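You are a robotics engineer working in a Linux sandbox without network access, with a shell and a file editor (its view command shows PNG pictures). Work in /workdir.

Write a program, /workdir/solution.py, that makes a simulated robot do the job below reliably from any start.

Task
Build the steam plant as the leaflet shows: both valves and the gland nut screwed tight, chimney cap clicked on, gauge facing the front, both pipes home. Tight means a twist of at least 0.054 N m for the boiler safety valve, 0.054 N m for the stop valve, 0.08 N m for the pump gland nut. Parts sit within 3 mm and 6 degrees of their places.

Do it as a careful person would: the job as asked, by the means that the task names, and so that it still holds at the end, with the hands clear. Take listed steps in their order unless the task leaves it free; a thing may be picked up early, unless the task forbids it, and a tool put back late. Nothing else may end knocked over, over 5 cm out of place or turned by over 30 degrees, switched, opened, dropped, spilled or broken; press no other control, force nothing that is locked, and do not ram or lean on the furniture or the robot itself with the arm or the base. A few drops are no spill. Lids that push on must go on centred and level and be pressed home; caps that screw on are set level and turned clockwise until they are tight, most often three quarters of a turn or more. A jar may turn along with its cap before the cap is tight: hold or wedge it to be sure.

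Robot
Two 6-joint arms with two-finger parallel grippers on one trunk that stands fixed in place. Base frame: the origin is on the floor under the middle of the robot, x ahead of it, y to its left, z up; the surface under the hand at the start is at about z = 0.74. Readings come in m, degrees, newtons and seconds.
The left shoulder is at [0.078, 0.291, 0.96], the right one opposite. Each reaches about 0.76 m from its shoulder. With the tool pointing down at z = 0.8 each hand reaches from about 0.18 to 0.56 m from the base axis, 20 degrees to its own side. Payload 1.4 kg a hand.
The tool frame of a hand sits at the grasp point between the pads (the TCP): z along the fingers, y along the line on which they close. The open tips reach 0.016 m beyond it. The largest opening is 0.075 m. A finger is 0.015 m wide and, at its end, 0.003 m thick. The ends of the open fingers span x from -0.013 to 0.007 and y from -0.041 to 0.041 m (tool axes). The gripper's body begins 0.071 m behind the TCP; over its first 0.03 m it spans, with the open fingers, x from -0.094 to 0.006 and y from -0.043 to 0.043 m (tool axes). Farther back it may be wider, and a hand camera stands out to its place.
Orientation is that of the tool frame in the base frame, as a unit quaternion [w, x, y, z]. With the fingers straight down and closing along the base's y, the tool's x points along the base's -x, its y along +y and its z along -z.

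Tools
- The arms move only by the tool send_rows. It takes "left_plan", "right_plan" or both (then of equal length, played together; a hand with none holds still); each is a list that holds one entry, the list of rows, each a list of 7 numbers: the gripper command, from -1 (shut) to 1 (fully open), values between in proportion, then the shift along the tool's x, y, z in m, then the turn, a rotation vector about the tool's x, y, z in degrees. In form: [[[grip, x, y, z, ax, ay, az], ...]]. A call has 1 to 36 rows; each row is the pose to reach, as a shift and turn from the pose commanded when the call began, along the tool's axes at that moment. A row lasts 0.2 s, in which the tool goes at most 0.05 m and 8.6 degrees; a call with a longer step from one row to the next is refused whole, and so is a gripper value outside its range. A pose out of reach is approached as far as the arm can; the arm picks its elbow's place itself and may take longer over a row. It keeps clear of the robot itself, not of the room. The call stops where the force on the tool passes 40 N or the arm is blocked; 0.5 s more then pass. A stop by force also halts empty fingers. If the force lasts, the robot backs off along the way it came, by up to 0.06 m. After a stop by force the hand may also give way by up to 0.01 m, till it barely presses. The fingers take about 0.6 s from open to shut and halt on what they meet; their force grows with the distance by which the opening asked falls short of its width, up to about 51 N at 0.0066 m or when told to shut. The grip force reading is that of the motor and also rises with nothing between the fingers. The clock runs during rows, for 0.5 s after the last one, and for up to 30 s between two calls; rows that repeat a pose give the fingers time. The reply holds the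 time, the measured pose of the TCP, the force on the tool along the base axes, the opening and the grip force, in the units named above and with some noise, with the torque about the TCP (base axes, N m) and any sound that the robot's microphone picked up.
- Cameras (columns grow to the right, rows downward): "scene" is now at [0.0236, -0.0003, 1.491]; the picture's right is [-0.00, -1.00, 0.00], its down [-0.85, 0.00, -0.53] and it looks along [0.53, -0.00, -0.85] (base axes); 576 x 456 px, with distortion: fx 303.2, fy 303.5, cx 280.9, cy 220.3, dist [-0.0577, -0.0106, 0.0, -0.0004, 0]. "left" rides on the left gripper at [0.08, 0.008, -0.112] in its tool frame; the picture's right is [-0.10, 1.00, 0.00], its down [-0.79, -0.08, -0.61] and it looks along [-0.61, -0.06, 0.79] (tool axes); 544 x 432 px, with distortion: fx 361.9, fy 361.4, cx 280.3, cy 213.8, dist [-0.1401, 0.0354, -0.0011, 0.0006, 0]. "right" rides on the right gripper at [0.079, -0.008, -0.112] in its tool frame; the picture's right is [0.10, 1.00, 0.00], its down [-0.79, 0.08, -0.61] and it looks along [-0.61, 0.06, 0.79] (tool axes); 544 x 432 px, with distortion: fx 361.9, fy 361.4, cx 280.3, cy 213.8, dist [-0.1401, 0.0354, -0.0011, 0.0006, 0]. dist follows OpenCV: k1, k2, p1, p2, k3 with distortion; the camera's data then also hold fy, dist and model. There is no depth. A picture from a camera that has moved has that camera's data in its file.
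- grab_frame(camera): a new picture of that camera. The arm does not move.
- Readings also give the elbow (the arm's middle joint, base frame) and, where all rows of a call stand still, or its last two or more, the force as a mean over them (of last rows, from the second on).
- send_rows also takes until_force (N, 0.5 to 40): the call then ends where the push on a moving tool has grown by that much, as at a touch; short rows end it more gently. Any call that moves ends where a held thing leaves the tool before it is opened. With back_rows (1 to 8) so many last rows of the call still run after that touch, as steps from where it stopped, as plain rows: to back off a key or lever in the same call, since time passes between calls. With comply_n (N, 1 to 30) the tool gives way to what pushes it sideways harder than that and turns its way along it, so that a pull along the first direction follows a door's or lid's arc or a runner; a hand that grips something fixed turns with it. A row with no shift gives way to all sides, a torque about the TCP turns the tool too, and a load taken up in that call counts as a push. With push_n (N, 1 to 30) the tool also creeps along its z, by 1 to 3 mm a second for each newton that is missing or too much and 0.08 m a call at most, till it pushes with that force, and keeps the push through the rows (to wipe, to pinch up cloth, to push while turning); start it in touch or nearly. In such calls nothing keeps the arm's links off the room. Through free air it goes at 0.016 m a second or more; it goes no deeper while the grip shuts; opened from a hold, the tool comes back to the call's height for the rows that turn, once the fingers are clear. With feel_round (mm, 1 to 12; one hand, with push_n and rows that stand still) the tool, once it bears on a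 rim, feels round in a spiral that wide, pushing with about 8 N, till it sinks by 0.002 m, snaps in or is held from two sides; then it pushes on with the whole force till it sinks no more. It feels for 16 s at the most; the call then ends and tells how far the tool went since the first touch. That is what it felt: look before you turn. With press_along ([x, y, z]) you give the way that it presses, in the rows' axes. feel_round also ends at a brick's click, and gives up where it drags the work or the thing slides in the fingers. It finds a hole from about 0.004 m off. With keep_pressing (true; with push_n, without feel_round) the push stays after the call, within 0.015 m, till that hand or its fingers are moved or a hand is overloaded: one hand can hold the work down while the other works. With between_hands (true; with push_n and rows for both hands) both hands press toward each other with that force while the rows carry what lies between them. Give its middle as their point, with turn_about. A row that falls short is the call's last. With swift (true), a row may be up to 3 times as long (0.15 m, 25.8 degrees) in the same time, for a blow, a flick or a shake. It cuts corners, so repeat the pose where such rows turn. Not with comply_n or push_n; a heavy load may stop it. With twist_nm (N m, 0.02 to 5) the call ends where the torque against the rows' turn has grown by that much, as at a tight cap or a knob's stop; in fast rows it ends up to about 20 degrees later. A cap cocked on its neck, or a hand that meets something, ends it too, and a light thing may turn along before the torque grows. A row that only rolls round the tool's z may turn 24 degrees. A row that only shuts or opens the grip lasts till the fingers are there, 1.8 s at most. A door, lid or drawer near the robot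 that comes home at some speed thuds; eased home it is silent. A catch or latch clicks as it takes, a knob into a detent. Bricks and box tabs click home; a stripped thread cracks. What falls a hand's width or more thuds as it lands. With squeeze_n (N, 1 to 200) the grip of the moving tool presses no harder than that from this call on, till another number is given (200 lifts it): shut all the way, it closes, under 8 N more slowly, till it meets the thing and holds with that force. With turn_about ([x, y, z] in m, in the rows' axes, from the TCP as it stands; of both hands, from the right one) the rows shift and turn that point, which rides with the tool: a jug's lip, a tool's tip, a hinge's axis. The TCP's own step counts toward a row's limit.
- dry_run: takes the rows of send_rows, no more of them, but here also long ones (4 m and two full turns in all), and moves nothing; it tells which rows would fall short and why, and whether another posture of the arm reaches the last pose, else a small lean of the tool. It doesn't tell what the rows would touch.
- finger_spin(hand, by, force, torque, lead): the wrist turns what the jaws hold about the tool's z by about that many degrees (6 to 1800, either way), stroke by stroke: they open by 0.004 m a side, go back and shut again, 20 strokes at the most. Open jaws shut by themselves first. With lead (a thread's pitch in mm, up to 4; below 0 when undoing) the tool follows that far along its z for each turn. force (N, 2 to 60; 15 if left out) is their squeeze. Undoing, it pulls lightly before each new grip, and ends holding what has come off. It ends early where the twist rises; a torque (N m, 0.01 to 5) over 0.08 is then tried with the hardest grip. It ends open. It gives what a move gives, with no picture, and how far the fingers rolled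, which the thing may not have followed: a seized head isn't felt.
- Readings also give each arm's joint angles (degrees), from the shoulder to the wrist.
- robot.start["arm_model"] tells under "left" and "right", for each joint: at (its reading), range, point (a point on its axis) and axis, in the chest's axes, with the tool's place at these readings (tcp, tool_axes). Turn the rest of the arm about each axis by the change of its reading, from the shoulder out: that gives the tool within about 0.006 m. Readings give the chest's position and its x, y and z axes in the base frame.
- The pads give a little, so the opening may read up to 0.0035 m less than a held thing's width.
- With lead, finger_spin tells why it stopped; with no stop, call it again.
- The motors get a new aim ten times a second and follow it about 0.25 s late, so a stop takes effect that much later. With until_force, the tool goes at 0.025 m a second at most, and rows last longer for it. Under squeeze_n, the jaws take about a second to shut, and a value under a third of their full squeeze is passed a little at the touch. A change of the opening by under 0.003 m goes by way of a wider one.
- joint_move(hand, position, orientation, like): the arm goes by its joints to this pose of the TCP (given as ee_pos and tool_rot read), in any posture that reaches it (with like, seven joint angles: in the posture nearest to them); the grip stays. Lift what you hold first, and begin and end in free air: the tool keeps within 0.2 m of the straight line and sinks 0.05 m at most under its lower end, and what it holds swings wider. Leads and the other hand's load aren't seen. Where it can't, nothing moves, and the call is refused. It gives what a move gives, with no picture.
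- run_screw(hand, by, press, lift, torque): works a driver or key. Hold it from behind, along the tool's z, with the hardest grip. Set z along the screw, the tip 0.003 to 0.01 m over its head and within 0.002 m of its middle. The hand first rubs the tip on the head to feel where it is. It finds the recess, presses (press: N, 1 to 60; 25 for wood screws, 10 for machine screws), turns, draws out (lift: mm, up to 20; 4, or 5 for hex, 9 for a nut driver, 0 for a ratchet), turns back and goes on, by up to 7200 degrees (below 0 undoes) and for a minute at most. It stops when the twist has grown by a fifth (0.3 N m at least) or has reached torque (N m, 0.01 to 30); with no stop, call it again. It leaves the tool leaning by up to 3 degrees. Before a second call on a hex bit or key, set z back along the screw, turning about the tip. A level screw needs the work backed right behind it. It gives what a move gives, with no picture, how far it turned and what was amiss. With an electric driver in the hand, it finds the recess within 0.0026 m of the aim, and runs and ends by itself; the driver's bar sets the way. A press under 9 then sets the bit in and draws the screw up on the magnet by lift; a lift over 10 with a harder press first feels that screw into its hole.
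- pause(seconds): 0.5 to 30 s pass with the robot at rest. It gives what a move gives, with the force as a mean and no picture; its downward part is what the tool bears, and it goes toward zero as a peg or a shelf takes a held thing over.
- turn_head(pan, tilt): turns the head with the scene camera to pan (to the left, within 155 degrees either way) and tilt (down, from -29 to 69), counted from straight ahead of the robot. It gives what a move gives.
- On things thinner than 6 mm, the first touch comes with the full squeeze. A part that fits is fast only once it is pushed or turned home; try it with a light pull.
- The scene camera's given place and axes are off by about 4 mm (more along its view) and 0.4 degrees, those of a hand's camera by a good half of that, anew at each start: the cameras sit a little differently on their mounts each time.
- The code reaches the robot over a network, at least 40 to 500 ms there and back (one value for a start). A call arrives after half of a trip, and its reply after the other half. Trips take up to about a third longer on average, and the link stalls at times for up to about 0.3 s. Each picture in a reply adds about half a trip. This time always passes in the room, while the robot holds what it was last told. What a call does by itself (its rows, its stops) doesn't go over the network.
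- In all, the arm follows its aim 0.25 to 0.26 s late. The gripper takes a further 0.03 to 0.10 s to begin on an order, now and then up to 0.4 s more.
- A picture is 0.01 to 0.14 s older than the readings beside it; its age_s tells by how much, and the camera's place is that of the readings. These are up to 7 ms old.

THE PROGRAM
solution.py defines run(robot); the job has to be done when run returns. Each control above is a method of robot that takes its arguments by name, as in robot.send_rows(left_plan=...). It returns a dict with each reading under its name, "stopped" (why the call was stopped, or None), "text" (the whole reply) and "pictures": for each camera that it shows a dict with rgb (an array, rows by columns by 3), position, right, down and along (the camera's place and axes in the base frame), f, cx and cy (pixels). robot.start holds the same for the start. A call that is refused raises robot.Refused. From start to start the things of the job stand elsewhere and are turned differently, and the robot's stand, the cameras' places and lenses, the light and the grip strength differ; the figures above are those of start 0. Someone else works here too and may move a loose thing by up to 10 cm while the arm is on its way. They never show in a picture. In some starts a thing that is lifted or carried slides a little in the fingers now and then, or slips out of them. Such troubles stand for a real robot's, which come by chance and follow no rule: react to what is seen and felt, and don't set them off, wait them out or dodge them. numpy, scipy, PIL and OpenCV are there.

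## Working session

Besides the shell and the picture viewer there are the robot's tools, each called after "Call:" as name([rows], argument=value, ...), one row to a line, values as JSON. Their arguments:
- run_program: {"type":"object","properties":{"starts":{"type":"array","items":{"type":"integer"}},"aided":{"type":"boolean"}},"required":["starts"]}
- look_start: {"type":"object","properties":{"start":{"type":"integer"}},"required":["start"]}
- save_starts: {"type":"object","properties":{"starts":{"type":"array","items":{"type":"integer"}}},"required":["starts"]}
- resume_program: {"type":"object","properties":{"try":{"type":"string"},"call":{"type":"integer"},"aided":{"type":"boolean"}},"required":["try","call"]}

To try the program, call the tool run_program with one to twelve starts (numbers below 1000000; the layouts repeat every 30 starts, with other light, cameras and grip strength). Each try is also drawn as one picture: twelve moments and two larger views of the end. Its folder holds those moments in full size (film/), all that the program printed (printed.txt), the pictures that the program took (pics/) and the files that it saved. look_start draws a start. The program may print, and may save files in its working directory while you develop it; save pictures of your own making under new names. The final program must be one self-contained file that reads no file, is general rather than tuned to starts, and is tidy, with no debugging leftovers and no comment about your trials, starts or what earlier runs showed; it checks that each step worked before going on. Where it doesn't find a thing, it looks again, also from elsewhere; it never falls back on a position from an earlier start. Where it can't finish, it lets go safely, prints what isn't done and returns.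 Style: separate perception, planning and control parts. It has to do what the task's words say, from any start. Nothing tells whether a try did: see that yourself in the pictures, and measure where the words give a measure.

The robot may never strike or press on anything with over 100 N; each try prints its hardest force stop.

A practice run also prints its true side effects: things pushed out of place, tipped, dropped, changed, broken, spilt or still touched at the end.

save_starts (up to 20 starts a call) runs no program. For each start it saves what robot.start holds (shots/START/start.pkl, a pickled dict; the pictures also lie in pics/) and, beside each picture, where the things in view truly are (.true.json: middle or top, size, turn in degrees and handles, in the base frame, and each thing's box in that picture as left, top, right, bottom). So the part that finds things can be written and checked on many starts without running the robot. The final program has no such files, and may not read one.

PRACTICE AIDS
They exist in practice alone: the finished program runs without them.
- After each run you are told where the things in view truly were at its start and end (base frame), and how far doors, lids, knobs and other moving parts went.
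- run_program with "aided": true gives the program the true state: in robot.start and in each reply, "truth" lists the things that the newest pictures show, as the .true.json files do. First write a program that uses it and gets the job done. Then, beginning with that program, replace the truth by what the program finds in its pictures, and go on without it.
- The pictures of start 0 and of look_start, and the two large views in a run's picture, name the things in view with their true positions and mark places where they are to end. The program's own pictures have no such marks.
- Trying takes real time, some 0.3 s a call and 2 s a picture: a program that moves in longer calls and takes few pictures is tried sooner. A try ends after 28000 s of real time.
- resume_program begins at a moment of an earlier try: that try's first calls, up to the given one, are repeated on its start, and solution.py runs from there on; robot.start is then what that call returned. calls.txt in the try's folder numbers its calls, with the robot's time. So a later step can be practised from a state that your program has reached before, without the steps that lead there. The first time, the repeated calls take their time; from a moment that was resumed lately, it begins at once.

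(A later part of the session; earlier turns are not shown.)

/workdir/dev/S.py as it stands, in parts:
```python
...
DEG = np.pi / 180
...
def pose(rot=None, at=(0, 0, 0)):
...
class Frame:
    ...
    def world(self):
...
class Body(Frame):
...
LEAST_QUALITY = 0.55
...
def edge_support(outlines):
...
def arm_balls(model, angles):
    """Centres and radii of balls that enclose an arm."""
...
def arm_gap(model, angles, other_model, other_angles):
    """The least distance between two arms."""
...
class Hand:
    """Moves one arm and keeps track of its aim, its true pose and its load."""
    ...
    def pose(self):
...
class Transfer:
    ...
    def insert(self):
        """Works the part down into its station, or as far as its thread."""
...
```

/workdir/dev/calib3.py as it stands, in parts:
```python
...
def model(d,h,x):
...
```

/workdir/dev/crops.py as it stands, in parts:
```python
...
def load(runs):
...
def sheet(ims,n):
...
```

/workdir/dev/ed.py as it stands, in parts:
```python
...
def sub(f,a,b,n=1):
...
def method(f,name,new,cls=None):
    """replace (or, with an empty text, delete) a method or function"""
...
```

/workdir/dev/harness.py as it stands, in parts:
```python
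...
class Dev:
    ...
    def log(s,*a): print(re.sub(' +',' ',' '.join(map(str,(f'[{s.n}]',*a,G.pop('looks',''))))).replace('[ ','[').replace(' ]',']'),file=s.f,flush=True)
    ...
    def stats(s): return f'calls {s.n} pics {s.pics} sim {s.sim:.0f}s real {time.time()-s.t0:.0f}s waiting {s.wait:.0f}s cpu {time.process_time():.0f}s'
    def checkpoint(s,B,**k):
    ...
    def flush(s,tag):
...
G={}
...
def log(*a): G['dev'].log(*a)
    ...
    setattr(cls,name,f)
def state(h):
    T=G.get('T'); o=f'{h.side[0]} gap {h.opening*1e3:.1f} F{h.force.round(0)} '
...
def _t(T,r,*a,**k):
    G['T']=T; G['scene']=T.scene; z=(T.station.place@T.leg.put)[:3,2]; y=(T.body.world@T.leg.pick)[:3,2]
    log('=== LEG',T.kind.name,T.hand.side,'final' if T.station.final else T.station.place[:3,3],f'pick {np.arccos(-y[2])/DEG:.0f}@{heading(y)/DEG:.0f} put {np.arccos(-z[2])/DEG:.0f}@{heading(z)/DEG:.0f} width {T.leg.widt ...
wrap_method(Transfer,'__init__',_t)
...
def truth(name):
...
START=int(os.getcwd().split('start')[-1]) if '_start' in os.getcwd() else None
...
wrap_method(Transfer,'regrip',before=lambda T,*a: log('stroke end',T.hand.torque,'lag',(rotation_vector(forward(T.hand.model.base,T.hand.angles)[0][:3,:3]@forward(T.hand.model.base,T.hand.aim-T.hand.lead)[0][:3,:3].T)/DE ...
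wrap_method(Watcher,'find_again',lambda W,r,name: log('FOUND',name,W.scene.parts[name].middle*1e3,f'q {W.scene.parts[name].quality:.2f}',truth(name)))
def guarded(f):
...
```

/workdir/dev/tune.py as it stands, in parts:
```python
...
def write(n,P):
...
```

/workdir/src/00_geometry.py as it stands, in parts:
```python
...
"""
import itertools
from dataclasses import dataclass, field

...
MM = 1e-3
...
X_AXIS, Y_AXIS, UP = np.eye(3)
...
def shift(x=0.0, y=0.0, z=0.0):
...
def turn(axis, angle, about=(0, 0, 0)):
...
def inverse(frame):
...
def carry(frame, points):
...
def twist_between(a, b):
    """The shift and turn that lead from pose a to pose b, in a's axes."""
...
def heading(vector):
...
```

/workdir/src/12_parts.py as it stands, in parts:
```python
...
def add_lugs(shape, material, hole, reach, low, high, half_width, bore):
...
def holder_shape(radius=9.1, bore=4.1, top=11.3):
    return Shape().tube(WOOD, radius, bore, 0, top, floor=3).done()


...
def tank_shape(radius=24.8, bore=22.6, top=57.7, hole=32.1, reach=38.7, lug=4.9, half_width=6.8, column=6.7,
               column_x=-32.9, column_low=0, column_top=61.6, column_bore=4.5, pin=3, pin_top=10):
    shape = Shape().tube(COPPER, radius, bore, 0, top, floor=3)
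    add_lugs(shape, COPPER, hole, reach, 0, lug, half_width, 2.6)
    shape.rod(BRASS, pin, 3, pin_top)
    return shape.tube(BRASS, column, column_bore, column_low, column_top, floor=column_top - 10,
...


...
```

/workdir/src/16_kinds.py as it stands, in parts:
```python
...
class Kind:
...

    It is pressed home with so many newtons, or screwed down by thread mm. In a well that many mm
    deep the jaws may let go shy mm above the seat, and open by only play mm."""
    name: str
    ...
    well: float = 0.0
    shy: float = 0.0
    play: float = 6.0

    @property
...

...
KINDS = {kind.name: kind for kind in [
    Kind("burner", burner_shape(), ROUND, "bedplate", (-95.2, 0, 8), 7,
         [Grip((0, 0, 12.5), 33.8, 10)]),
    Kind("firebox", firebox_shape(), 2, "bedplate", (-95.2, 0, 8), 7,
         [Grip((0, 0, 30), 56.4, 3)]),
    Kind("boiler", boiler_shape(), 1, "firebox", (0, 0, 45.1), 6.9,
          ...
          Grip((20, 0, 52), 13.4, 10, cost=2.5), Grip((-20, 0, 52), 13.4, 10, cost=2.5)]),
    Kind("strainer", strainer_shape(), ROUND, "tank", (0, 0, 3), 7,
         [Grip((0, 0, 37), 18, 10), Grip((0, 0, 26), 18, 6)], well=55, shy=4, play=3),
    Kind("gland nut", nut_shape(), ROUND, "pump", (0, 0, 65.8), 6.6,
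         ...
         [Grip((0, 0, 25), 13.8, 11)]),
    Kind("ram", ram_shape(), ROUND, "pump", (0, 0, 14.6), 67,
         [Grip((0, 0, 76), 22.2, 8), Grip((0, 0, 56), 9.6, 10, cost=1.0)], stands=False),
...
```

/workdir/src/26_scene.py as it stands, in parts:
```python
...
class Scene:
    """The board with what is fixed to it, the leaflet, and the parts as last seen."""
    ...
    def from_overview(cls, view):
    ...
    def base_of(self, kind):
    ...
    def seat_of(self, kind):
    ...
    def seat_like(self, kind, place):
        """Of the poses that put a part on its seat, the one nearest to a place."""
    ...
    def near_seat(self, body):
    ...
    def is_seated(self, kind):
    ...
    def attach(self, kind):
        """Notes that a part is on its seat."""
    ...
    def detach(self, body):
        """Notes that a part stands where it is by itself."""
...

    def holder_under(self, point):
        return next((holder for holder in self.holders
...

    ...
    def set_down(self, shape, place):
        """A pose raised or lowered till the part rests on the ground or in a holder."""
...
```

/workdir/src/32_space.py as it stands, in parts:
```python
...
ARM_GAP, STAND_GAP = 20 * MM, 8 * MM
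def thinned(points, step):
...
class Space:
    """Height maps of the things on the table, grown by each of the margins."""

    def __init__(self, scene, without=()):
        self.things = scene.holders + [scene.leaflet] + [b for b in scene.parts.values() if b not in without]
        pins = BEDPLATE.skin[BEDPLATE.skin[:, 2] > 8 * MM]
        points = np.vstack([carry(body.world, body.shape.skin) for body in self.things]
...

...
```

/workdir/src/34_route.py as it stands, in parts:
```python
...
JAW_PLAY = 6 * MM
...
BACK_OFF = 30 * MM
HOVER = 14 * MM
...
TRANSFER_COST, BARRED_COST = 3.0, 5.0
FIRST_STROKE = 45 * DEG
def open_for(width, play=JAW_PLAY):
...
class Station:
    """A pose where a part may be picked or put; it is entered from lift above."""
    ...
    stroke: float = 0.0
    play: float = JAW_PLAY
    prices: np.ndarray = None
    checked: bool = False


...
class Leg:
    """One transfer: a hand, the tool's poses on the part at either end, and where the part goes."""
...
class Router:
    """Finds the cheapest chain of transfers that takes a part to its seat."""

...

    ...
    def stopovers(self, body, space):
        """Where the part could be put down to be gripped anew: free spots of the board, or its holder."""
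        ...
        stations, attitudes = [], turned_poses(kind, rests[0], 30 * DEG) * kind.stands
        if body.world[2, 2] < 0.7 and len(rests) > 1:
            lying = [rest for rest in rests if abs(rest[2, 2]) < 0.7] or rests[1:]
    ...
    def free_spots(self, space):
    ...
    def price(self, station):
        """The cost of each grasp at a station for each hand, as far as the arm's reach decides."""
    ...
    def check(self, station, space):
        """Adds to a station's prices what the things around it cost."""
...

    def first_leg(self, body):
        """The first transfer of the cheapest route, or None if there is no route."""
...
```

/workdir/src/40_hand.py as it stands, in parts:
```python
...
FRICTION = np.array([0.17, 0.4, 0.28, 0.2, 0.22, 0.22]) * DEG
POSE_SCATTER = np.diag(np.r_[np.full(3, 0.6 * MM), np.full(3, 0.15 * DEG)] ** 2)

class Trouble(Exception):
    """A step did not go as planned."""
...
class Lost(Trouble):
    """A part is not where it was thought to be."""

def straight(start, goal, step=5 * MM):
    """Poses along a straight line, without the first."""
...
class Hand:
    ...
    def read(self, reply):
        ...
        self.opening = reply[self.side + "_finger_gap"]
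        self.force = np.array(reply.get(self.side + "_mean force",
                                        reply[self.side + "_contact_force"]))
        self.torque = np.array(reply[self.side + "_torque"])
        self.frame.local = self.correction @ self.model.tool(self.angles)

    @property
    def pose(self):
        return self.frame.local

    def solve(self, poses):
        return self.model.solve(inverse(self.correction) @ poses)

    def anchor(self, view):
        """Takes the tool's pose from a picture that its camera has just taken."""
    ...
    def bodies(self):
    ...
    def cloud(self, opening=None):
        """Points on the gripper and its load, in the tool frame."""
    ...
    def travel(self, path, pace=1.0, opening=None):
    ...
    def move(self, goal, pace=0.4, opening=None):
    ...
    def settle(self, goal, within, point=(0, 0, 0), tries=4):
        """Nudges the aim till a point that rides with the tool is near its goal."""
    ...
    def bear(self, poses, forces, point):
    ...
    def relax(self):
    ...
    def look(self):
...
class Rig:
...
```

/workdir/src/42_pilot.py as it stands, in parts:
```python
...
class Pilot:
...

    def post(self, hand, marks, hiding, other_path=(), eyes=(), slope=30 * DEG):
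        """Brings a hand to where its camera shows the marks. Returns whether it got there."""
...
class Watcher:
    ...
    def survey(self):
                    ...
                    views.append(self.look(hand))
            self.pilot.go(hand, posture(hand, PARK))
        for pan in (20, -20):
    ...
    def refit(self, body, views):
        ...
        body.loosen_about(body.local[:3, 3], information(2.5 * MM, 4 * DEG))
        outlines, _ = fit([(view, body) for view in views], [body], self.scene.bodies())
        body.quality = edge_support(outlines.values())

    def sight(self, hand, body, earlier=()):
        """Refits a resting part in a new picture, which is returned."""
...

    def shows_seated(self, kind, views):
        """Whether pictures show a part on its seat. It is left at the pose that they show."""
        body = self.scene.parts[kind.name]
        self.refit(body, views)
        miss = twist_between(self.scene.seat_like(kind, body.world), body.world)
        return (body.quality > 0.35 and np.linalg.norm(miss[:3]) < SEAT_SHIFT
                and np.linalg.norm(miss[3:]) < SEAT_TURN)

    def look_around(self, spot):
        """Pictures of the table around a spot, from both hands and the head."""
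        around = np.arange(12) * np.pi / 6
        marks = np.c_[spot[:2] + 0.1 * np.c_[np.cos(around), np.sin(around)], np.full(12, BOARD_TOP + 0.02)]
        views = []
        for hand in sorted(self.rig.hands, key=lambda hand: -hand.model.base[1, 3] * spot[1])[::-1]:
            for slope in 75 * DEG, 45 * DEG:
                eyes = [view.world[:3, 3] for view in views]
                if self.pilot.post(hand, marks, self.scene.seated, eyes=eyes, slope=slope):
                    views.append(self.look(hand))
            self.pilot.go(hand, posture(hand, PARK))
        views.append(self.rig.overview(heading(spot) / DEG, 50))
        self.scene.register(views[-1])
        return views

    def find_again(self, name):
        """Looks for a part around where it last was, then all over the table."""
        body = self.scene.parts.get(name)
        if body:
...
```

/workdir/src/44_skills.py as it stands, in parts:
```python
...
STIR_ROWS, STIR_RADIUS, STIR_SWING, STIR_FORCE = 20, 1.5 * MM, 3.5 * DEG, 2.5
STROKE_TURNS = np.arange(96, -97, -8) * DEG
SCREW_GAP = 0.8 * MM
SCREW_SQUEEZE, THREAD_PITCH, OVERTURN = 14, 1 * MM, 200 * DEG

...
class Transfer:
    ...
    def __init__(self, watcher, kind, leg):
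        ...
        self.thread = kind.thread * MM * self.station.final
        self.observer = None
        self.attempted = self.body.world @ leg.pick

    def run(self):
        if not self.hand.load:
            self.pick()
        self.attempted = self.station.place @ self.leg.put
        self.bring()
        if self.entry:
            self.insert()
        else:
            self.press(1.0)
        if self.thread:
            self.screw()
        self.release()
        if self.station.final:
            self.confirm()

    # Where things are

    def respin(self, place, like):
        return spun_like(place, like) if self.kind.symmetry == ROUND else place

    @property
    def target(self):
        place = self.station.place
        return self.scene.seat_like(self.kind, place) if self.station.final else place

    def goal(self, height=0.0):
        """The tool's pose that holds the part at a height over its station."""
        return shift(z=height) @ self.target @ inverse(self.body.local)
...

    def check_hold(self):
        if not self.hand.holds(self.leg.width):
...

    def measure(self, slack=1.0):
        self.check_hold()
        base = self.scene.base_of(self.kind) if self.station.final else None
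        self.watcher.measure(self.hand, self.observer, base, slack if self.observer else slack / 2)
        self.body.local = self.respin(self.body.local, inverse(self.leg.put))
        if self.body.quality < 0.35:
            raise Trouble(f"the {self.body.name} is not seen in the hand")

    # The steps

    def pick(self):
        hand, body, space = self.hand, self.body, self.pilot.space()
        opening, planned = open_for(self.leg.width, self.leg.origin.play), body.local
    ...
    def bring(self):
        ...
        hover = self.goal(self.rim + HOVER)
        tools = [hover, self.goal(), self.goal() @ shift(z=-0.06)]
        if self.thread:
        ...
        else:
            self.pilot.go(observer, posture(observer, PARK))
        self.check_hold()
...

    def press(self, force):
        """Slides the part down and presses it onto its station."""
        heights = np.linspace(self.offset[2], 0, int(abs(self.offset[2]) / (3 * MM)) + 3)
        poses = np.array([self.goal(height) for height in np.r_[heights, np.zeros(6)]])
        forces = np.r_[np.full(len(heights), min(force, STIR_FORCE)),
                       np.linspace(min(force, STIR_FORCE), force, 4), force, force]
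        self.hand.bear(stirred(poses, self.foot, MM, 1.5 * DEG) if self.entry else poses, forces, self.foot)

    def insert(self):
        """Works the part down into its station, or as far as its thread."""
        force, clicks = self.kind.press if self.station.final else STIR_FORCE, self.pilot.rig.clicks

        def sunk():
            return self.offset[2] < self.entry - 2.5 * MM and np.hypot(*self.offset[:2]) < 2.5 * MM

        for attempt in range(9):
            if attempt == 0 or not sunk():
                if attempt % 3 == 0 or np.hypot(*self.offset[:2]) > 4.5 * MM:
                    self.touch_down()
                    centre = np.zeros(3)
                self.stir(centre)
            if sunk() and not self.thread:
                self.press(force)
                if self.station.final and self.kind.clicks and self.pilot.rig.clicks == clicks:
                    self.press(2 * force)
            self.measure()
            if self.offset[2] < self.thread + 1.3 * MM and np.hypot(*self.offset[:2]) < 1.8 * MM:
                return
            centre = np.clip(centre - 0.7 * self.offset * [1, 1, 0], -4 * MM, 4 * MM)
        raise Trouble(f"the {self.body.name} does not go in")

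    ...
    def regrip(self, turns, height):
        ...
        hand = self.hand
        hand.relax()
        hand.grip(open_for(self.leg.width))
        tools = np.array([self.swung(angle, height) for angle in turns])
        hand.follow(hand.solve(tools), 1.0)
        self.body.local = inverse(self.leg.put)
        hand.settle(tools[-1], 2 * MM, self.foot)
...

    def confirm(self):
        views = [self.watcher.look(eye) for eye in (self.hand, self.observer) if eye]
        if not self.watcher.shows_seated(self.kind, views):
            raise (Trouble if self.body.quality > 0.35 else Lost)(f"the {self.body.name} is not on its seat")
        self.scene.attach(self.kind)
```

View /tmp/a.png

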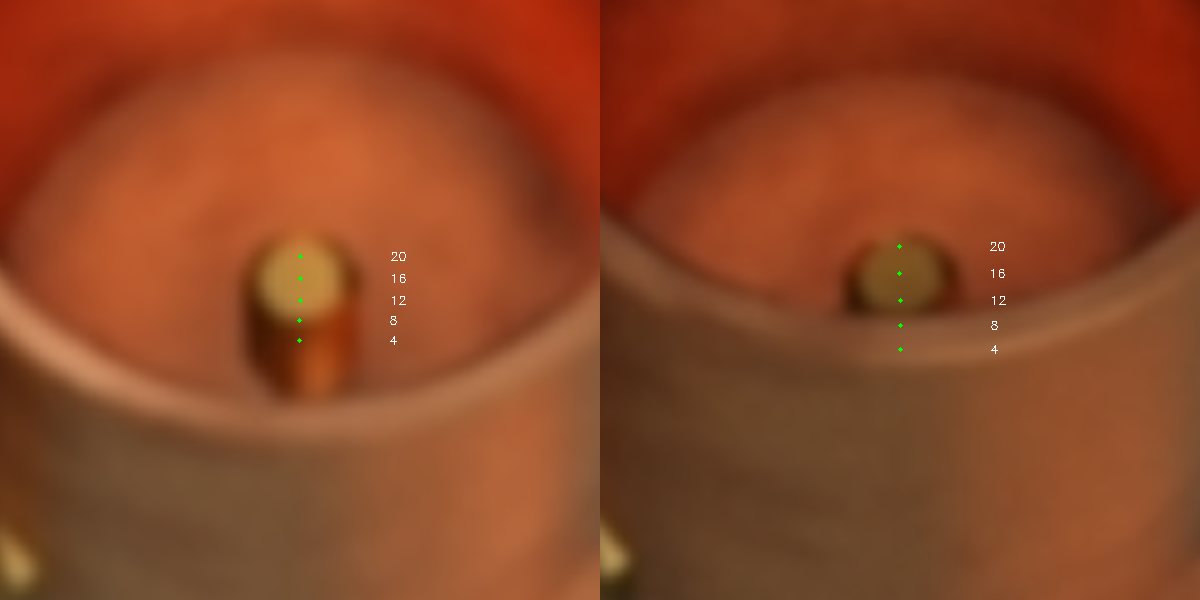

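```bash
cd /workdir; sed -n 56,66p runs/022_start39/calls.txt | cut -c1-250; cat runs/022_start39/printed.txt | tail -12; grep -A32 "LEG wide" runs/022_start69/log.txt | cut -c1-100 | sed -n 10,22p; cat > /tmp/a.py <<'E'
import sys,json,pickle; sys.path.insert(0,'/workdir/dev')
from viz import *
for n in (549,550):
  B,k=pickle.load(open(f'/workdir/runs/022_start39/m/ck{n}.pkl','rb')); l,r=B.rig.hands
  print(arm_gap(l.model,l.angles,r.model,r.angles), l.pose[:3,3], r.pose[:3,3], l.angles/DEG, r.angles/DEG)
  (a,ra),(b,rb)=arm_balls(l.model,l.angles),arm_balls(r.model,r.angles)
  d=np.linalg.norm(a[:,None]-b,axis=-1)-ra[:,None]-rb; print(np.unravel_index(d.argmin(),d.shape))
E
python3 /tmp/a.py
```

```text
56 93.1 s send_rows
57 94.3 s send_rows
58 95.5 s send_rows
59 96.5 s send_rows
60 102.7 s send_rows
61 102.8 s grab_frame
62 109.3 s send_rows
63 109.4 s grab_frame
64 114.1 s send_rows
65 117.2 s send_rows
66 117.3 s grab_frame
strainer: the strainer does not go in
strainer: the strainer does not go in
strainer: the strainer does not go in
ram: the left arm fell short: out of reach
ram: no clear path for the right arm
ram: the ram does not go in
ram: there is no way to take the ram to its seat
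ram: the ram has left the jaws
ram: the ram has left the jaws
ram: the ram has left the jaws
ram: the ram has left the jaws
calls 785 pics 268 sim 1378s real 1573s waiting 1459s cpu 117s
[129] 1 l gap 4.6 F[0. -1. 0.] tcp-part[-0.4 -0.2 -1.1] 
[130] 3 l gap 4.6 F[-0. 0. -2.] off[-134.5 -49.7 -33.6] rot[-0.4 -0. -0.4] 
[131] 16 r gap 75.0 F[-4. -1. -0.] 
[132] 14 l gap 4.6 F[0. -0. -0.] off[-2.1 0.7 22.5] rot[0.4 0.4 -0.1] 
[134] measure wide pipe q 0.74 in hand [-0.2 -0.1 -1.9] [-0.2 0.6 -0.3] base [0. 0. 0. 0. 0. 0.] [0.
[135] 2 l gap 4.6 F[-1. 1. -0.] off[1. -0.7 16.] rot[-0.2 -0. -0.1] 
[136] 2 l gap 4.6 F[1. -0. 0.] off[0.3 0.3 13.1] rot[0.1 -0.2 -0.2] 
[137] 3 l gap 4.6 F[0. -0. 0.] off[-1.7 -0.5 7.7] rot[-0.2 0.3 -0.1] 
[138] 20 l gap 4.6 F[1. -0. 1.] off[-1.6 -0.8 1.] rot[-0.1 0.9 0.3] 
[139] 9 l gap 4.6 F[-2. 0. 5.] off[-1.3 -0.6 -0.1] rot[-0.3 0.3 -0.1] 
[141] measure wide pipe q 0.69 in hand [-0.7 0.1 -0.7] [-0.8 2.2 0.2] base [0. 0. 0. 0. 0. 0.] [0.75
[142] 2 l gap 4.6 F[1. -2. 2.] off[0.7 1.4 2.2] rot[2. -1. 0.2] 
[143] 1 l gap 17.7 F[-0. -0. 0.] tcp-part[-0.1 0.7 -3.] 
-0.0035730744673715745 [ 0.3  -0.15  0.79] [ 0.33 -0.2   0.86] [ -61.1    39.36   24.3  -117.4    -2.2    -0.1 ] [  8.09  15.74  26.43 -39.     4.69 -65.3 ]
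(np.int64(14), np.int64(15))
-0.0042559951779606794 [ 0.3  -0.15  0.79] [ 0.33 -0.2   0.86] [ -60.43   39.38   23.69 -116.2    -2.61   -0.2 ] [  8.11  15.72  26.43 -38.99   4.7  -65.3 ]
(np.int64(14), np.int64(15))
```

```bash
cd /workdir; cat > /tmp/e.py <<'E'
import sys; sys.path.insert(0,'/workdir/dev')
from ed import *
sub('00_geometry.py','import itertools\n','import copy\nimport itertools\n')
sub('12_parts.py','pin=3, pin_top=10):','pin=3.9, pin_top=16):')
sub('12_parts.py','0, top, floor=3)\n    add_lugs(shape, COPPER','0, top, floor=4)\n    add_lugs(shape, COPPER')
sub('12_parts.py','pin, 3, pin_top','pin, 4, pin_top')
sub('16_kinds.py','"tank", (0, 0, 3), 7,','"tank", (0, 0, 4), 12,')
sub('16_kinds.py','well=55, shy=4, play=3','well=54, shy=8, play=3')
sub('16_kinds.py','(0, 0, 14.6), 67,','(0, 0, 30), 51.6,')
sub('16_kinds.py','may let go shy mm','may let go up to shy mm')
sub('26_scene.py','''    def holder_under(''','''    def foreseen(self, kind):
        """The scene as it will be when a part's turn comes."""
        scene = copy.copy(self)
        scene.parts, scene.seated = {name: copy.copy(body) for name, body in self.parts.items()}, []
        for earlier in itertools.takewhile(lambda other: other is not kind, KINDS.values()):
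            scene.parts[earlier.name] = Body(earlier.name, earlier.shape, np.eye(4))
            scene.attach(earlier)
        return scene

    def holder_under(''')
sub('32_space.py','''    def __init__(self, scene, without=()):
        self.things = scene.holders + [scene.leaflet] + [b for b in scene.parts.values() if b not in without]
''','''    def __init__(self, scene, without=(), also=()):
        self.things = [scene.leaflet, *scene.holders, *also]
        self.things += [body for body in scene.parts.values() if body not in without]
''')
f='34_route.py'
sub(f,'''    play: float = JAW_PLAY
    prices''','''    shy: float = 0.0
    play: float = JAW_PLAY
    prices''')
method(f,'seats','''
    def seats(self, scene):
        kind, seat = self.kind, scene.seat_of(self.kind)
        return [Station(seat @ shift(z=shy) @ twin, kind.rim - shy + HOVER, kind.entry * MM, shy / (2 * MM),
                        True, FIRST_STROKE * (kind.thread > 0), shy, kind.play * MM)
                for twin in kind.twins for shy in np.unique(np.linspace(0, kind.shy * MM, 3))]
''')
sub(f,'''        if body.world[2, 2] < 0.7 and len(rests) > 1:''','''        if (body.world[2, 2] < 0.7 or body.parent and not kind.stands) and len(rests) > 1:''')
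method(f,'cheapest','''
    def cheapest(self, stations, direct=True):
        """The cheapest chain from the first station to a seat, as (hand, family, station) steps."""
        order = np.argsort(self.grasps.family, kind="stable")
        starts = np.flatnonzero(np.diff(self.grasps.family[order], prepend=-1))
        prices = np.array([np.minimum.reduceat(station.prices[:, order], starts, axis=1).ravel()
                           for station in stations])
        value = np.array([0 if station.final else np.inf for station in stations])
        for _ in range(4):
            onward = prices[1:] + value[1:, None] + TRANSFER_COST
            value = np.minimum(value, (prices + onward.min(0)).min(1))
        options = onward if direct else np.where(value[1:, None] > 0, onward, np.inf)
        cost, chain, here = (prices[0] + options.min(0)).min(), [], 0
        while np.isfinite(cost) and not stations[here].final and len(chain) < 4:
            choice = np.argmin(prices[here] + options.min(0))
            here, options = 1 + options[:, choice].argmin(), onward
            chain.append((*divmod(choice, len(starts)), stations[here]))
        return cost, chain
''')
method(f,'first_leg','''
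    def leg(self, origin, hand, family, station):
        pick, put = (np.argmin(end.prices[hand] + np.where(self.grasps.family == family, 0, np.inf))
                     for end in (origin, station))
        return Leg(self.hands[hand], self.grasps.poses[pick], self.grasps.poses[put],
                   self.grasps.width[pick], origin, station)

    def first_leg(self, body, future=None):
        """The first transfer of the cheapest route, or None if there is no route.

        With a future scene, the route leads to a stopover now and to the seat only then."""
        space = Space(self.scene, [body])
        stations = [self.origin(body, space)] + self.seats(future or self.scene)
        if future:
            space = Space(self.scene, [body], future.seated)
        for station in stations[1:]:
            self.price(station)
            self.check(station, Space(future, [future.parts[body.name]]) if future else space)
        cost, chain = self.cheapest(stations, not future)
        if cost > 2.4 * TRANSFER_COST:
            for station in self.stopovers(body, space):
                self.price(station)
                stations.append(station)
            cost, chain = self.cheapest(stations, not future)
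            while any(not station.checked for _, _, station in chain):
                for _, _, station in chain:
                    if not station.checked:
                        self.check(station, space)
                cost, chain = self.cheapest(stations, not future)
        return self.leg(stations[0], *chain[0]) if chain else None

    def way_down(self, body):
        """The transfer that lays a held part on the board just as it is held, or None."""
        space, rot = Space(self.scene, [body]), body.world[:3, :3]
        origin, centred = self.origin(body, space), pose(rot, -rot @ body.shape.middle)
        stations = [Station(self.scene.set_down(body.shape, shift(*spot) @ turn(UP, yaw) @ centred), cost=cost)
                    for spot, cost in self.free_spots(space) for yaw in np.arange(0, 360, 45) * DEG]
        for station in stations:
            self.price(station)
            station.prices += origin.prices
        while stations and np.isfinite((best := min(stations, key=lambda s: s.prices.min())).prices.min()):
            if best.checked:
                return self.leg(origin, best.prices.min(1).argmin(), self.grasps.family[-1], best)
            self.check(best, space)
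        return None
''')
f='40_hand.py'
sub(f,'''        self.force = np.array(reply.get(self.side + "_mean force",
                                        reply[self.side + "_contact_force"]))
        self.torque = np.array(reply[self.side + "_torque"])
''','')
method(f,'holds','''
    @property
    def is_empty(self):
        return self.opening < THINNEST

    def holds(self, width):
        return not self.is_empty and -5 * MM < self.opening - width < 2.5 * MM
''')
sub(f,'POSE_SCATTER =','THINNEST = 3.4 * MM\nPOSE_SCATTER =')
sub(f,'''def straight(''','''class Unseen(Trouble):
    """The pictures do not show how a part lies in the jaws."""


def straight(''')
f='42_pilot.py'
sub(f,'''    def post(self''','''    def make_room(self, hand, tools):
        """Parks the other arm if it is near any of the poses that a hand is about to take."""
        other = self.rig.other(hand)
        if arm_gap(hand.model, hand.model.solve(tools), other.model, other.angles).min() < 2 * ARM_GAP:
            self.park(other)

    def park(self, hand):
        self.go(hand, posture(hand, PARK))

    def post(self''')
sub(f,'self.pilot.go(hand, posture(hand, PARK))','self.pilot.park(hand)',9)
method(f,'shows_seated','''
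    def shows_seated(self, kind, views):
        """Whether pictures show a part on its seat. It is left at the pose that they show."""
        body = self.scene.parts[kind.name]
        trials = [Body(kind.name, kind.shape, place)
                  for place in (self.scene.seat_like(kind, body.world), body.world)]
        for trial in trials:
            self.refit(trial, views)
        best = trials[trials[1].quality > trials[0].quality + 0.03]
        self.scene.detach(body)
        body.local, body.quality = best.local, best.quality
        miss = twist_between(self.scene.seat_like(kind, body.world), body.world)
        return (body.quality > LEAST_SIGHT and np.linalg.norm(miss[:3]) < SEAT_SHIFT
                and np.linalg.norm(miss[3:]) < SEAT_TURN)

    def close_ups(self, kind):
        """Pictures of a part's seat from two sides."""
        marks = carry(self.scene.seat_of(kind), thinned(kind.shape.skin, 8 * MM))
        marks = marks[marks[:, 2] > marks[:, 2].max() - 15 * MM] if kind.well else marks
        hiding, views = self.scene.bodies([self.scene.parts.get(kind.name)]), []
        for hand in self.rig.hands * 2:
            if len(views) < 2 and self.pilot.post(hand, marks, hiding, eyes=[view.world[:3, 3] for view in views],
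                                                  slope=(70 if kind.well else 35) * DEG):
                views.append(self.look(hand))
        return views
''')
sub(f,'''[body], self.scene.bodies())
        body.quality = edge_support(outlines.values())

    def sight''','''[body],
                          [other for other in self.scene.bodies() if other.name != body.name])
        body.quality = edge_support(outlines.values())

    def sight''')
method(f,'find_again','''
    def find_again(self, kind):
        """Looks for a part around where it last was, then on its seat, then all over the table."""
        name, last = kind.name, self.scene.parts.get(kind.name)
        if last:
            spot = last.middle
            self.find_parts([name], self.look_around(spot), (spot[:2] - 0.16, spot[:2] + 0.16))
            found = self.scene.parts.get(name)
            if self.scene.near_seat(last) and (not found or found.quality < 0.8):
                self.scene.parts[name] = last
                if self.shows_seated(kind, self.close_ups(kind)):
                    return self.scene.attach(kind)
                if last.quality < (found.quality if found else LEAST_QUALITY):
                    self.scene.parts[name] = found
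        if not self.scene.parts.get(name):
            self.scene.parts.pop(name, None)
            self.find_parts([name], self.survey())
        if name not in self.scene.parts:
            raise Lost(f"the {name} is nowhere to be seen")
''')
f='44_skills.py'
sub(f,'200 * DEG','400 * DEG')
sub(f,'STROKE_TURNS =','SLIDE_FORCE = 1.2\nSTROKE_TURNS =')
sub(f,'''        self.observer = None
''','''        self.observer, self.is_in = None, False
''')
method(f,'run','''
    def run(self):
        if self.thread and not self.hand.load and self.is_sunk():
            self.take_hold(self.leg.put, self.target)
        else:
            if not self.hand.load:
                self.pick()
            self.attempted = self.station.place @ self.leg.put
            self.bring()
            self.insert() if self.entry else self.press(1.0)
        self.is_in = True
        if self.thread:
            self.screw()
        self.release()
        if self.station.final:
            self.confirm()

    def abandon(self, lost):
        """Takes the hand out after a mishap: up with its load, or else open and back."""
        hand = self.hand
        if hand.load and not lost and not self.is_in:
            rise = self.rim + HOVER - self.offset[2]
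            if rise > 3 * MM and np.hypot(*self.offset[:2]) < 30 * MM:
                hand.move(shift(z=rise) @ hand.pose)
        elif hand.load or np.linalg.norm(hand.pose[:3, 3] - self.body.middle) < self.kind.shape.radius + 0.02:
            self.release()
''')
method(f,'check_hold','''
    def is_sunk(self):
        return -3 * MM < self.offset[2] < self.entry - 2.2 * MM and np.hypot(*self.offset[:2]) < 4.5 * MM

    def check_hold(self):
        if self.hand.is_empty:
            raise Lost(f"the {self.body.name} has left the jaws")
''')
method(f,'measure','''
    def measure(self, slack=1.0):
        self.check_hold()
        if self.station.final and self.offset[2] < self.kind.well * MM / 2 and self.kind.well:
            self.watcher.look(self.hand)
            return
        base = self.scene.base_of(self.kind) if self.station.final else None
        self.watcher.measure(self.hand, self.observer, base, slack if self.observer else slack / 2)
        self.body.local = self.respin(self.body.local, inverse(self.leg.put))
        if self.body.quality < 0.35:
            raise Unseen(f"the {self.body.name} is not seen in the hand")
''')
method(f,'pick','''
    def take_hold(self, grip, planned):
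        """Closes the jaws on the part, which was planned to be at a pose, looking at it on the way."""
        hand, body = self.hand, self.body
        opening = open_for(self.leg.width, self.leg.origin.play)

        def grasp(back=0.0):
            return self.respin(body.local, planned) @ grip @ shift(z=-back)

        start = stand_off(self.pilot.space(), hand, grasp(), hand.cloud(opening))
        self.pilot.make_room(hand, np.array([start, grasp(), shift(z=self.leg.origin.lift) @ grasp()]))
        self.pilot.go(hand, hand.model.solve(start), opening)
        first = self.watcher.sight(hand, body)
        hand.move(grasp(BACK_OFF), 0.7)
        self.watcher.sight(hand, body, [first])
        hand.move(grasp(BACK_OFF - 10 * MM))
        hand.settle(grasp(BACK_OFF - 10 * MM), 2.5 * MM)
        hand.move(grasp(7 * MM))
        hand.move(grasp())
        hand.settle(grasp(), 1.2 * MM)
        held = inverse(hand.pose) @ body.local
        hand.grip(0)
        if not hand.holds(self.leg.width):
            raise Lost(f"the jaws missed the {body.name}")
        body.local, body.parent = self.respin(held, inverse(self.leg.put)), hand.frame
        hand.load, hand.load_width, hand.lead_samples = body, self.leg.width, 0

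    def pick(self):
        self.take_hold(self.leg.pick, self.body.local)
        self.hand.move(shift(z=self.leg.origin.lift) @ self.hand.pose)
        self.check_hold()
''')
sub(f,'''self.goal() @ shift(z=-0.06)]''','''self.goal() @ shift(z=-0.09), self.goal(0.06) @ shift(z=-BACK_OFF)]''')
sub(f,'self.pilot.go(observer, posture(observer, PARK))','self.pilot.park(observer)')
method(f,'press','''
    def press(self, force):
        """Slides the part down and presses it onto its station."""
        end, gentle = self.station.shy, min(force, SLIDE_FORCE)
        heights = np.linspace(self.offset[2], end, int(abs(self.offset[2] - end) / (3 * MM)) + 3)
        poses = np.array([self.goal(height) for height in np.r_[heights, np.full(7, end)]])
        forces = np.r_[np.full(len(heights), gentle), np.linspace(gentle, force, 5), force, force]
        self.hand.bear(stirred(poses, self.foot, MM, 1.5 * DEG) if self.entry else poses, forces, self.foot)
''')
method(f,'insert','''
    def insert(self):
        """Works the part down into its station, or as far as its thread."""
        seating, clicks = self.station.final and not self.station.shy, self.pilot.rig.clicks
        force, centre = self.kind.press if seating else STIR_FORCE, np.zeros(3)
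        for attempt in range(9):
            if not self.is_sunk():
                if attempt % 3 == 0 or np.hypot(*self.offset[:2]) > 4.5 * MM:
                    self.touch_down()
                    centre = np.zeros(3)
                self.stir(centre)
            if self.is_sunk() and not self.thread:
                self.press(force)
                if seating and self.kind.clicks and self.pilot.rig.clicks == clicks:
                    self.press(2 * force)
            self.measure()
            if (self.offset[2] < self.thread + self.station.shy + 1.3 * MM
                    and np.hypot(*self.offset[:2]) < 2.5 * MM):
                return
            centre = np.clip(centre - 0.7 * self.offset * [1, 1, 0], -4 * MM, 4 * MM)
        raise Trouble(f"the {self.body.name} does not go in")
''')
sub(f,'''        hand.relax()
        self.scene.detach(body)
        hand.load = None
        hand.grip(open_for(self.leg.width, self.station.play))
''','''        hand.relax()
        self.scene.detach(body)
        hand.load = None
        hand.grip(open_for(self.leg.width, self.station.play))
''')
method(f,'confirm','''
    def confirm(self):
        watcher, kind = self.watcher, self.kind
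        views = [watcher.look(eye) for eye in (self.hand, self.observer) if eye]
        if not (watcher.shows_seated(kind, views) or watcher.shows_seated(kind, views + watcher.close_ups(kind))):
            raise (Trouble if self.body.quality > LEAST_SIGHT else Lost)(f"the {kind.name} is not on its seat")
        self.scene.attach(kind)
''')
E
python3 /tmp/e.py
cat > src/50_job.py <<'E'

# =============================================================================
# The job
# =============================================================================

MOST_LEGS = 12


def first_look(rig):
    """Parks the arms out of the head's sight and finds the board."""
    for hand in rig.hands:
        hand.find_mount()
        hand.travel([posture(hand, PARK)], opening=0)
    for pan, tilt in (0, 54), (10, 46), (-10, 62):
        scene = Scene.from_overview(rig.overview(pan, tilt))
        if scene:
            return scene
    raise Trouble("the bedplate was not found")


@contextlib.contextmanager
def tolerated():
    """Reports trouble in a step that the job can go on without."""
    try:
        yield
    except Trouble as trouble:
        print(f"trouble: {trouble}")


class Builder:
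    """Fits the parts in the leaflet's order, and gets over what goes wrong on the way."""

    def __init__(self, rig):
        self.rig, self.scene = rig, first_look(rig)
        self.pilot = Pilot(rig, self.scene)
        self.watcher = Watcher(self.pilot)

    def router(self, kind, barred=()):
        return Router(self.scene, self.rig.hands, kind, barred)

    def carry_out(self, kind, leg, barred):
        """Makes a transfer. If it fails, the hand draws back and the grasp is barred."""
        transfer = Transfer(self.watcher, kind, leg)
        try:
            transfer.run()
        except Trouble as trouble:
            if transfer.attempted is not None:
                barred.append((leg.hand, transfer.attempted))
            with tolerated():
                transfer.abandon(isinstance(trouble, Lost))
            raise

    def lay_down(self):
        """Empties the hands onto the board."""
        for body in [hand.load for hand in self.rig.hands if hand.load]:
            kind, barred = KINDS[body.name], []
            for _ in range(3):
                leg = body.parent and self.router(kind, barred).way_down(body)
                with tolerated():
                    if leg:
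                        self.carry_out(kind, leg, barred)

    def stage(self, kind):
        """Moves a part aside early if the plant will stand in the way when its turn comes."""
        body, future = self.scene.parts.get(kind.name), self.scene.foreseen(kind)
        if body and not Router(future, self.rig.hands, kind).first_leg(future.parts[kind.name]):
            leg = self.router(kind).first_leg(body, future)
            if leg:
                with tolerated():
                    self.carry_out(kind, leg, [])
                self.lay_down()

    def fit(self, kind):
        """Brings one part to its seat, in as many transfers as it takes."""
        barred, lost = [], kind.name not in self.scene.parts
        for _ in range(MOST_LEGS):
            try:
                if lost:
                    self.lay_down()
                    self.watcher.find_again(kind)
                    lost = False
                if not self.scene.is_seated(kind):
                    leg = self.router(kind, barred).first_leg(self.scene.parts[kind.name])
                    if leg is None:
                        raise Lost(f"there is no way to take the {kind.name} to its seat")
                    self.carry_out(kind, leg, barred)
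            except Trouble as trouble:
                print(f"trouble: {trouble}")
                lost = lost or isinstance(trouble, (Lost, Unseen))
            if self.scene.is_seated(kind):
                return
        raise Trouble(f"the {kind.name} could not be fitted")

    def prepare(self):
        self.watcher.find_parts(list(KINDS), self.watcher.survey())
        for kind in KINDS.values():
            self.stage(kind)

    def build(self):
        self.prepare()
        for kind in KINDS.values():
            self.fit(kind)

    def finish(self):
        """Lets go, draws the arms back and returns the names of the parts that are not fitted."""
        self.lay_down()
        for hand in self.rig.hands:
            with tolerated():
                self.pilot.park(hand)
        return [name for name, kind in KINDS.items() if not self.scene.is_seated(kind)]


def run(robot):
    missing = list(KINDS)
    with tolerated():
        builder = Builder(Rig(robot))
        with tolerated():
            builder.build()
        missing = builder.finish()
    print(f"not fitted: {', '.join(missing)}" if missing else "the steam plant is built")
E
sed -i 's/^import copy$/import contextlib\nimport copy/' src/00_geometry.py
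python3 dev/build.py; cat dev/build.py
cat > dev/routes.py <<'E'
from det import *
from types import SimpleNamespace as NS
def desc(T): z=T[:3,2]; return f"{np.arccos(-z[2])/DEG:.0f}@{heading(z)/DEG:.0f}"
_c=Router.cheapest
def ch(R,st,*a): r=_c(R,st,*a); R.last=(*r,st); return r
Router.cheapest=ch
def load_scene(s):
    sc,ms=pickle.load(open(f'/tmp/scene{s}.pkl','rb'))
    for n,b in sc.parts.items(): b.shape=KINDS[n].shape
    return sc,[NS(model=m,load=None) for m in ms]
if __name__=='__main__':
  for s in sys.argv[1:]:
    sc,hands=load_scene(s); t0=time.time(); out=f'{s} bed {sc.bedplate.world[:2,3]}:'
    for k in KINDS.values():
        fu=sc.foreseen(k); b=sc.parts[k.name]
        if not Router(fu,hands,k).first_leg(fu.parts[k.name]):
            R=Router(sc,hands,k); leg=R.first_leg(b,fu); out+=f' STAGE {k.name} {R.last[0]:.0f}'
            if leg: b.local=leg.station.place
    for k in KINDS.values():
        b=sc.parts[k.name]; o=f' | {k.name}'
        for i in range(5):
            R=Router(sc,hands,k); leg=R.first_leg(b)
            if i==0: c=R.last[0]
            if leg is None: o+=' NONE'+str([np.isfinite(x.prices).sum(1).tolist() for x in R.last[2][:4]]); break
            o+=f" {R.last[0]:.0f}{'LR'[leg.hand is hands[1]]}"+(f"{desc(leg.station.place@leg.put)}" if leg.station.final else 'h' if leg.station.entry else 's')+(f' shy{leg.station.shy*1e3:.0f}' if leg.station.shy else ''); b.local=leg.station.place
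            if leg.station.final: break
        if c>9 or k.well: out+=o
        sc.attach(k)
    print(out,f'{time.time()-t0:.0f}s',flush=True)
E
cd dev; (python3 routes.py 1 2 3 8 9 10 > /tmp/r1.txt 2>&1 &  python3 routes.py 12 15 20 21 24 29 > /tmp/r2.txt 2>&1; wait); cat /tmp/r1.txt /tmp/r2.txt
```

```text
import glob,sys
def source(skip=()):
    return '\n'.join(open(f).read().rstrip('\n')+'\n' for f in sorted(glob.glob('/workdir/src/*.py')))
if __name__=='__main__':
    open('/workdir/dev/S.py','w').write(source())
    if len(sys.argv)>1: open('/workdir/solution.py','w').write(source())
Traceback (most recent call last):
  File "/workdir/dev/routes.py", line 28, in <module>
    sc.attach(k)
    ~~~~~~~~~^^^
  File "/workdir/dev/S.py", line 1174, in attach
    self.seated.append(body)
    ^^^^^^^^^^^
AttributeError: 'Scene' object has no attribute 'seated'. Did you mean: 'is_seated'?
Traceback (most recent call last):
  File "/workdir/dev/routes.py", line 28, in <module>
    sc.attach(k)
    ~~~~~~~~~^^^
  File "/workdir/dev/S.py", line 1174, in attach
    self.seated.append(body)
    ^^^^^^^^^^^
AttributeError: 'Scene' object has no attribute 'seated'. Did you mean: 'is_seated'?
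```

```bash
cd /workdir/dev; sed -i "s/    for n,b in sc.parts.items(): b.shape=KINDS\[n\].shape/    sc.seated=[]\n&/" routes.py;  (python3 routes.py 1 2 3 8 9 10 > /tmp/r1.txt 2>&1 &  python3 routes.py 12 15 20 21 24 29 > /tmp/r2.txt 2>&1; wait); cat /tmp/r1.txt /tmp/r2.txt
```

```text
1 bed [ 0.58 -0.02]: | safety valve 12Ls 6L70@-15 | pump 12Rs 4R30@0 | strainer 15Rs 8R20@30 shy8 16s
2 bed [0.52 0.07]: | boiler 12Ls 7Ls 4L10@45 | strainer 8R20@-15 shy4 12s
3 bed [ 0.51 -0.03]: STAGE gauge 12 | strainer 8R10@15 shy4 11s
8 bed [0.52 0.17]: | strainer 10Rs 7L10@-0 shy8 | ram 10Ls 5L50@-15 11s
9 bed [0.46 0.07]: | strainer 7R10@45 shy8 | ram 10Ls 4R40@45 11s
10 bed [0.57 0.17]: STAGE strainer inf | strainer NONE[[0, 208], [0, 0], [0, 0], [0, 0]] 10s
12 bed [0.47 0.06]: | strainer 7R10@14 shy8 9s
15 bed [0.48 0.02]: | gauge 20Rs 12Rh 4L10@-0 | strainer 7R10@90 shy8 14s
20 bed [ 0.62 -0.03]: STAGE strainer inf | boiler 9Ls 5L40@-0 | gauge 10Lh 4L40@-0 | tank 9Rs 4R30@45 | strainer NONE[[547, 505], [0, 0], [0, 0], [0, 0]] | ram 9Rs 5R40@30 13s
21 bed [0.51 0.12]: | boiler 12Ls 5L50@-15 | strainer 16Ls 11Ls 7L20@-15 shy4 | ram 9Rs 5R50@45 20s
24 bed [0.47 0.07]: STAGE ram inf | strainer 10Rs 7R10@90 shy8 | ram NONE[[0, 0], [195, 160], [111, 290], [160, 259]] 11s
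29 bed [0.52 0.12]: STAGE pump inf | gauge 17Ls 12Lh 4L0@3 | pump NONE[[0, 1], [16, 23], [16, 23], [117, 0]] | strainer 8L20@-44 shy8 | ram 10Rs 5R50@46 22s
```

```bash
cd /workdir; sed -i 's|kind.entry \* MM, shy / (2 \* MM),|kind.entry * MM, shy / MM,|' src/34_route.py; python3 dev/build.py; cat > solution.py <<'E'
import sys; sys.path.insert(0,'/workdir/dev')
from harness import *
run=full
E
python3 - <<'E'
import sys; sys.path.insert(0,'/workdir/dev')
from ed import *
f='/workdir/dev/harness.py'
sub(f,"def state(h):","""_read=Hand.read
def read(h,reply):
    h.force=np.array(reply.get(h.side+'_mean force',reply[h.side+'_contact_force'])); h.torque=np.array(reply[h.side+'_torque']); _read(h,reply)
Hand.read=read
def state(h):""")
sub(f,"lambda W,r,name: log('FOUND',name,W.scene.parts[name].middle*1e3,f'q {W.scene.parts[name].quality:.2f}',truth(name)))","lambda W,r,k: log('FOUND',k.name,W.scene.parts[k.name].middle*1e3,f'q {W.scene.parts[k.name].quality:.2f}',truth(k.name)))")
sub(f,"f'pick {np","f'shy {T.station.shy*1e3:.0f}' if T.station.shy else '',f'pick {np")
open(f,'a').write('''
S.print=lambda *a: log('NOTE',*a)
def full(robot,names=None):
    D=Dev(robot); failed=[]
    try:
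        B=Builder(Rig(D)); G['scene']=B.scene; G['B']=B
        B.watcher.find_parts(list(KINDS),B.watcher.survey())
        pickle.dump((B.scene,[h.model for h in B.rig.hands]),open(f'/tmp/scene{START%30}.pkl','wb'))
        log('NOTE found',{n:round(b.quality,2) for n,b in B.scene.parts.items() if b.quality<.75},'missing',[n for n in KINDS if n not in B.scene.parts])
        kinds=[KINDS[n] for n in names or KINDS]
        for k in kinds: B.stage(k)
        for k in kinds:
            if k.base in failed or k.name=='lid' and 'strainer' in failed or k.name=='ram' and 'gland nut' in failed: failed.append(k.name); continue
            try: B.fit(k)
            except Trouble: failed.append(k.name); B.lay_down()
        B.finish()
    except Exception: log(traceback.format_exc()); print(traceback.format_exc()[-400:])
    D.flush('last'); D.checkpoint(B); log('NOTE failed',failed,D.stats()); print('failed',failed,D.stats())
''')
E
cat > dev/top.py <<'E'
from routes import *
def top(sc,size=520,mark=None):
    im=np.full((size*7//13,size,3),255,np.uint8); s=size/1.3
    f=lambda p: np.int32(np.c_[(0.65-p[:,1])*s,(0.88-p[:,0])*s])
    for b in [sc.board,sc.bedplate,sc.leaflet]+sc.holders+list(sc.parts.values()):
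        p=f(carry(b.world,b.shape.skin))
        if b in (sc.board,sc.bedplate,sc.leaflet): cv2.polylines(im,[cv2.convexHull(p)],True,(150,150,150))
        else:
            for q in p[::3]: cv2.circle(im,tuple(q),0,(0,0,255) if b.name==mark else (0,120,0) if b.name=='holder' else (90,60,0))
            if b.name!='holder': cv2.putText(im,b.name[:6],tuple(p.mean(0).astype(int)+[4,-6]),0,.33,(0,0,0))
    return im
if __name__=='__main__':
    ims=[]
    for a in sys.argv[1:]:
        s,_,m=a.partition(':'); im=top(load_scene(s)[0],780,m); cv2.putText(im,s,(5,15),0,.5,(255,0,0)); ims.append(im)
    cv2.imwrite('/tmp/a.png',sheet(ims,2))
E
cd dev; python3 top.py 24:ram 29:pump
```

```text
(no output)
```

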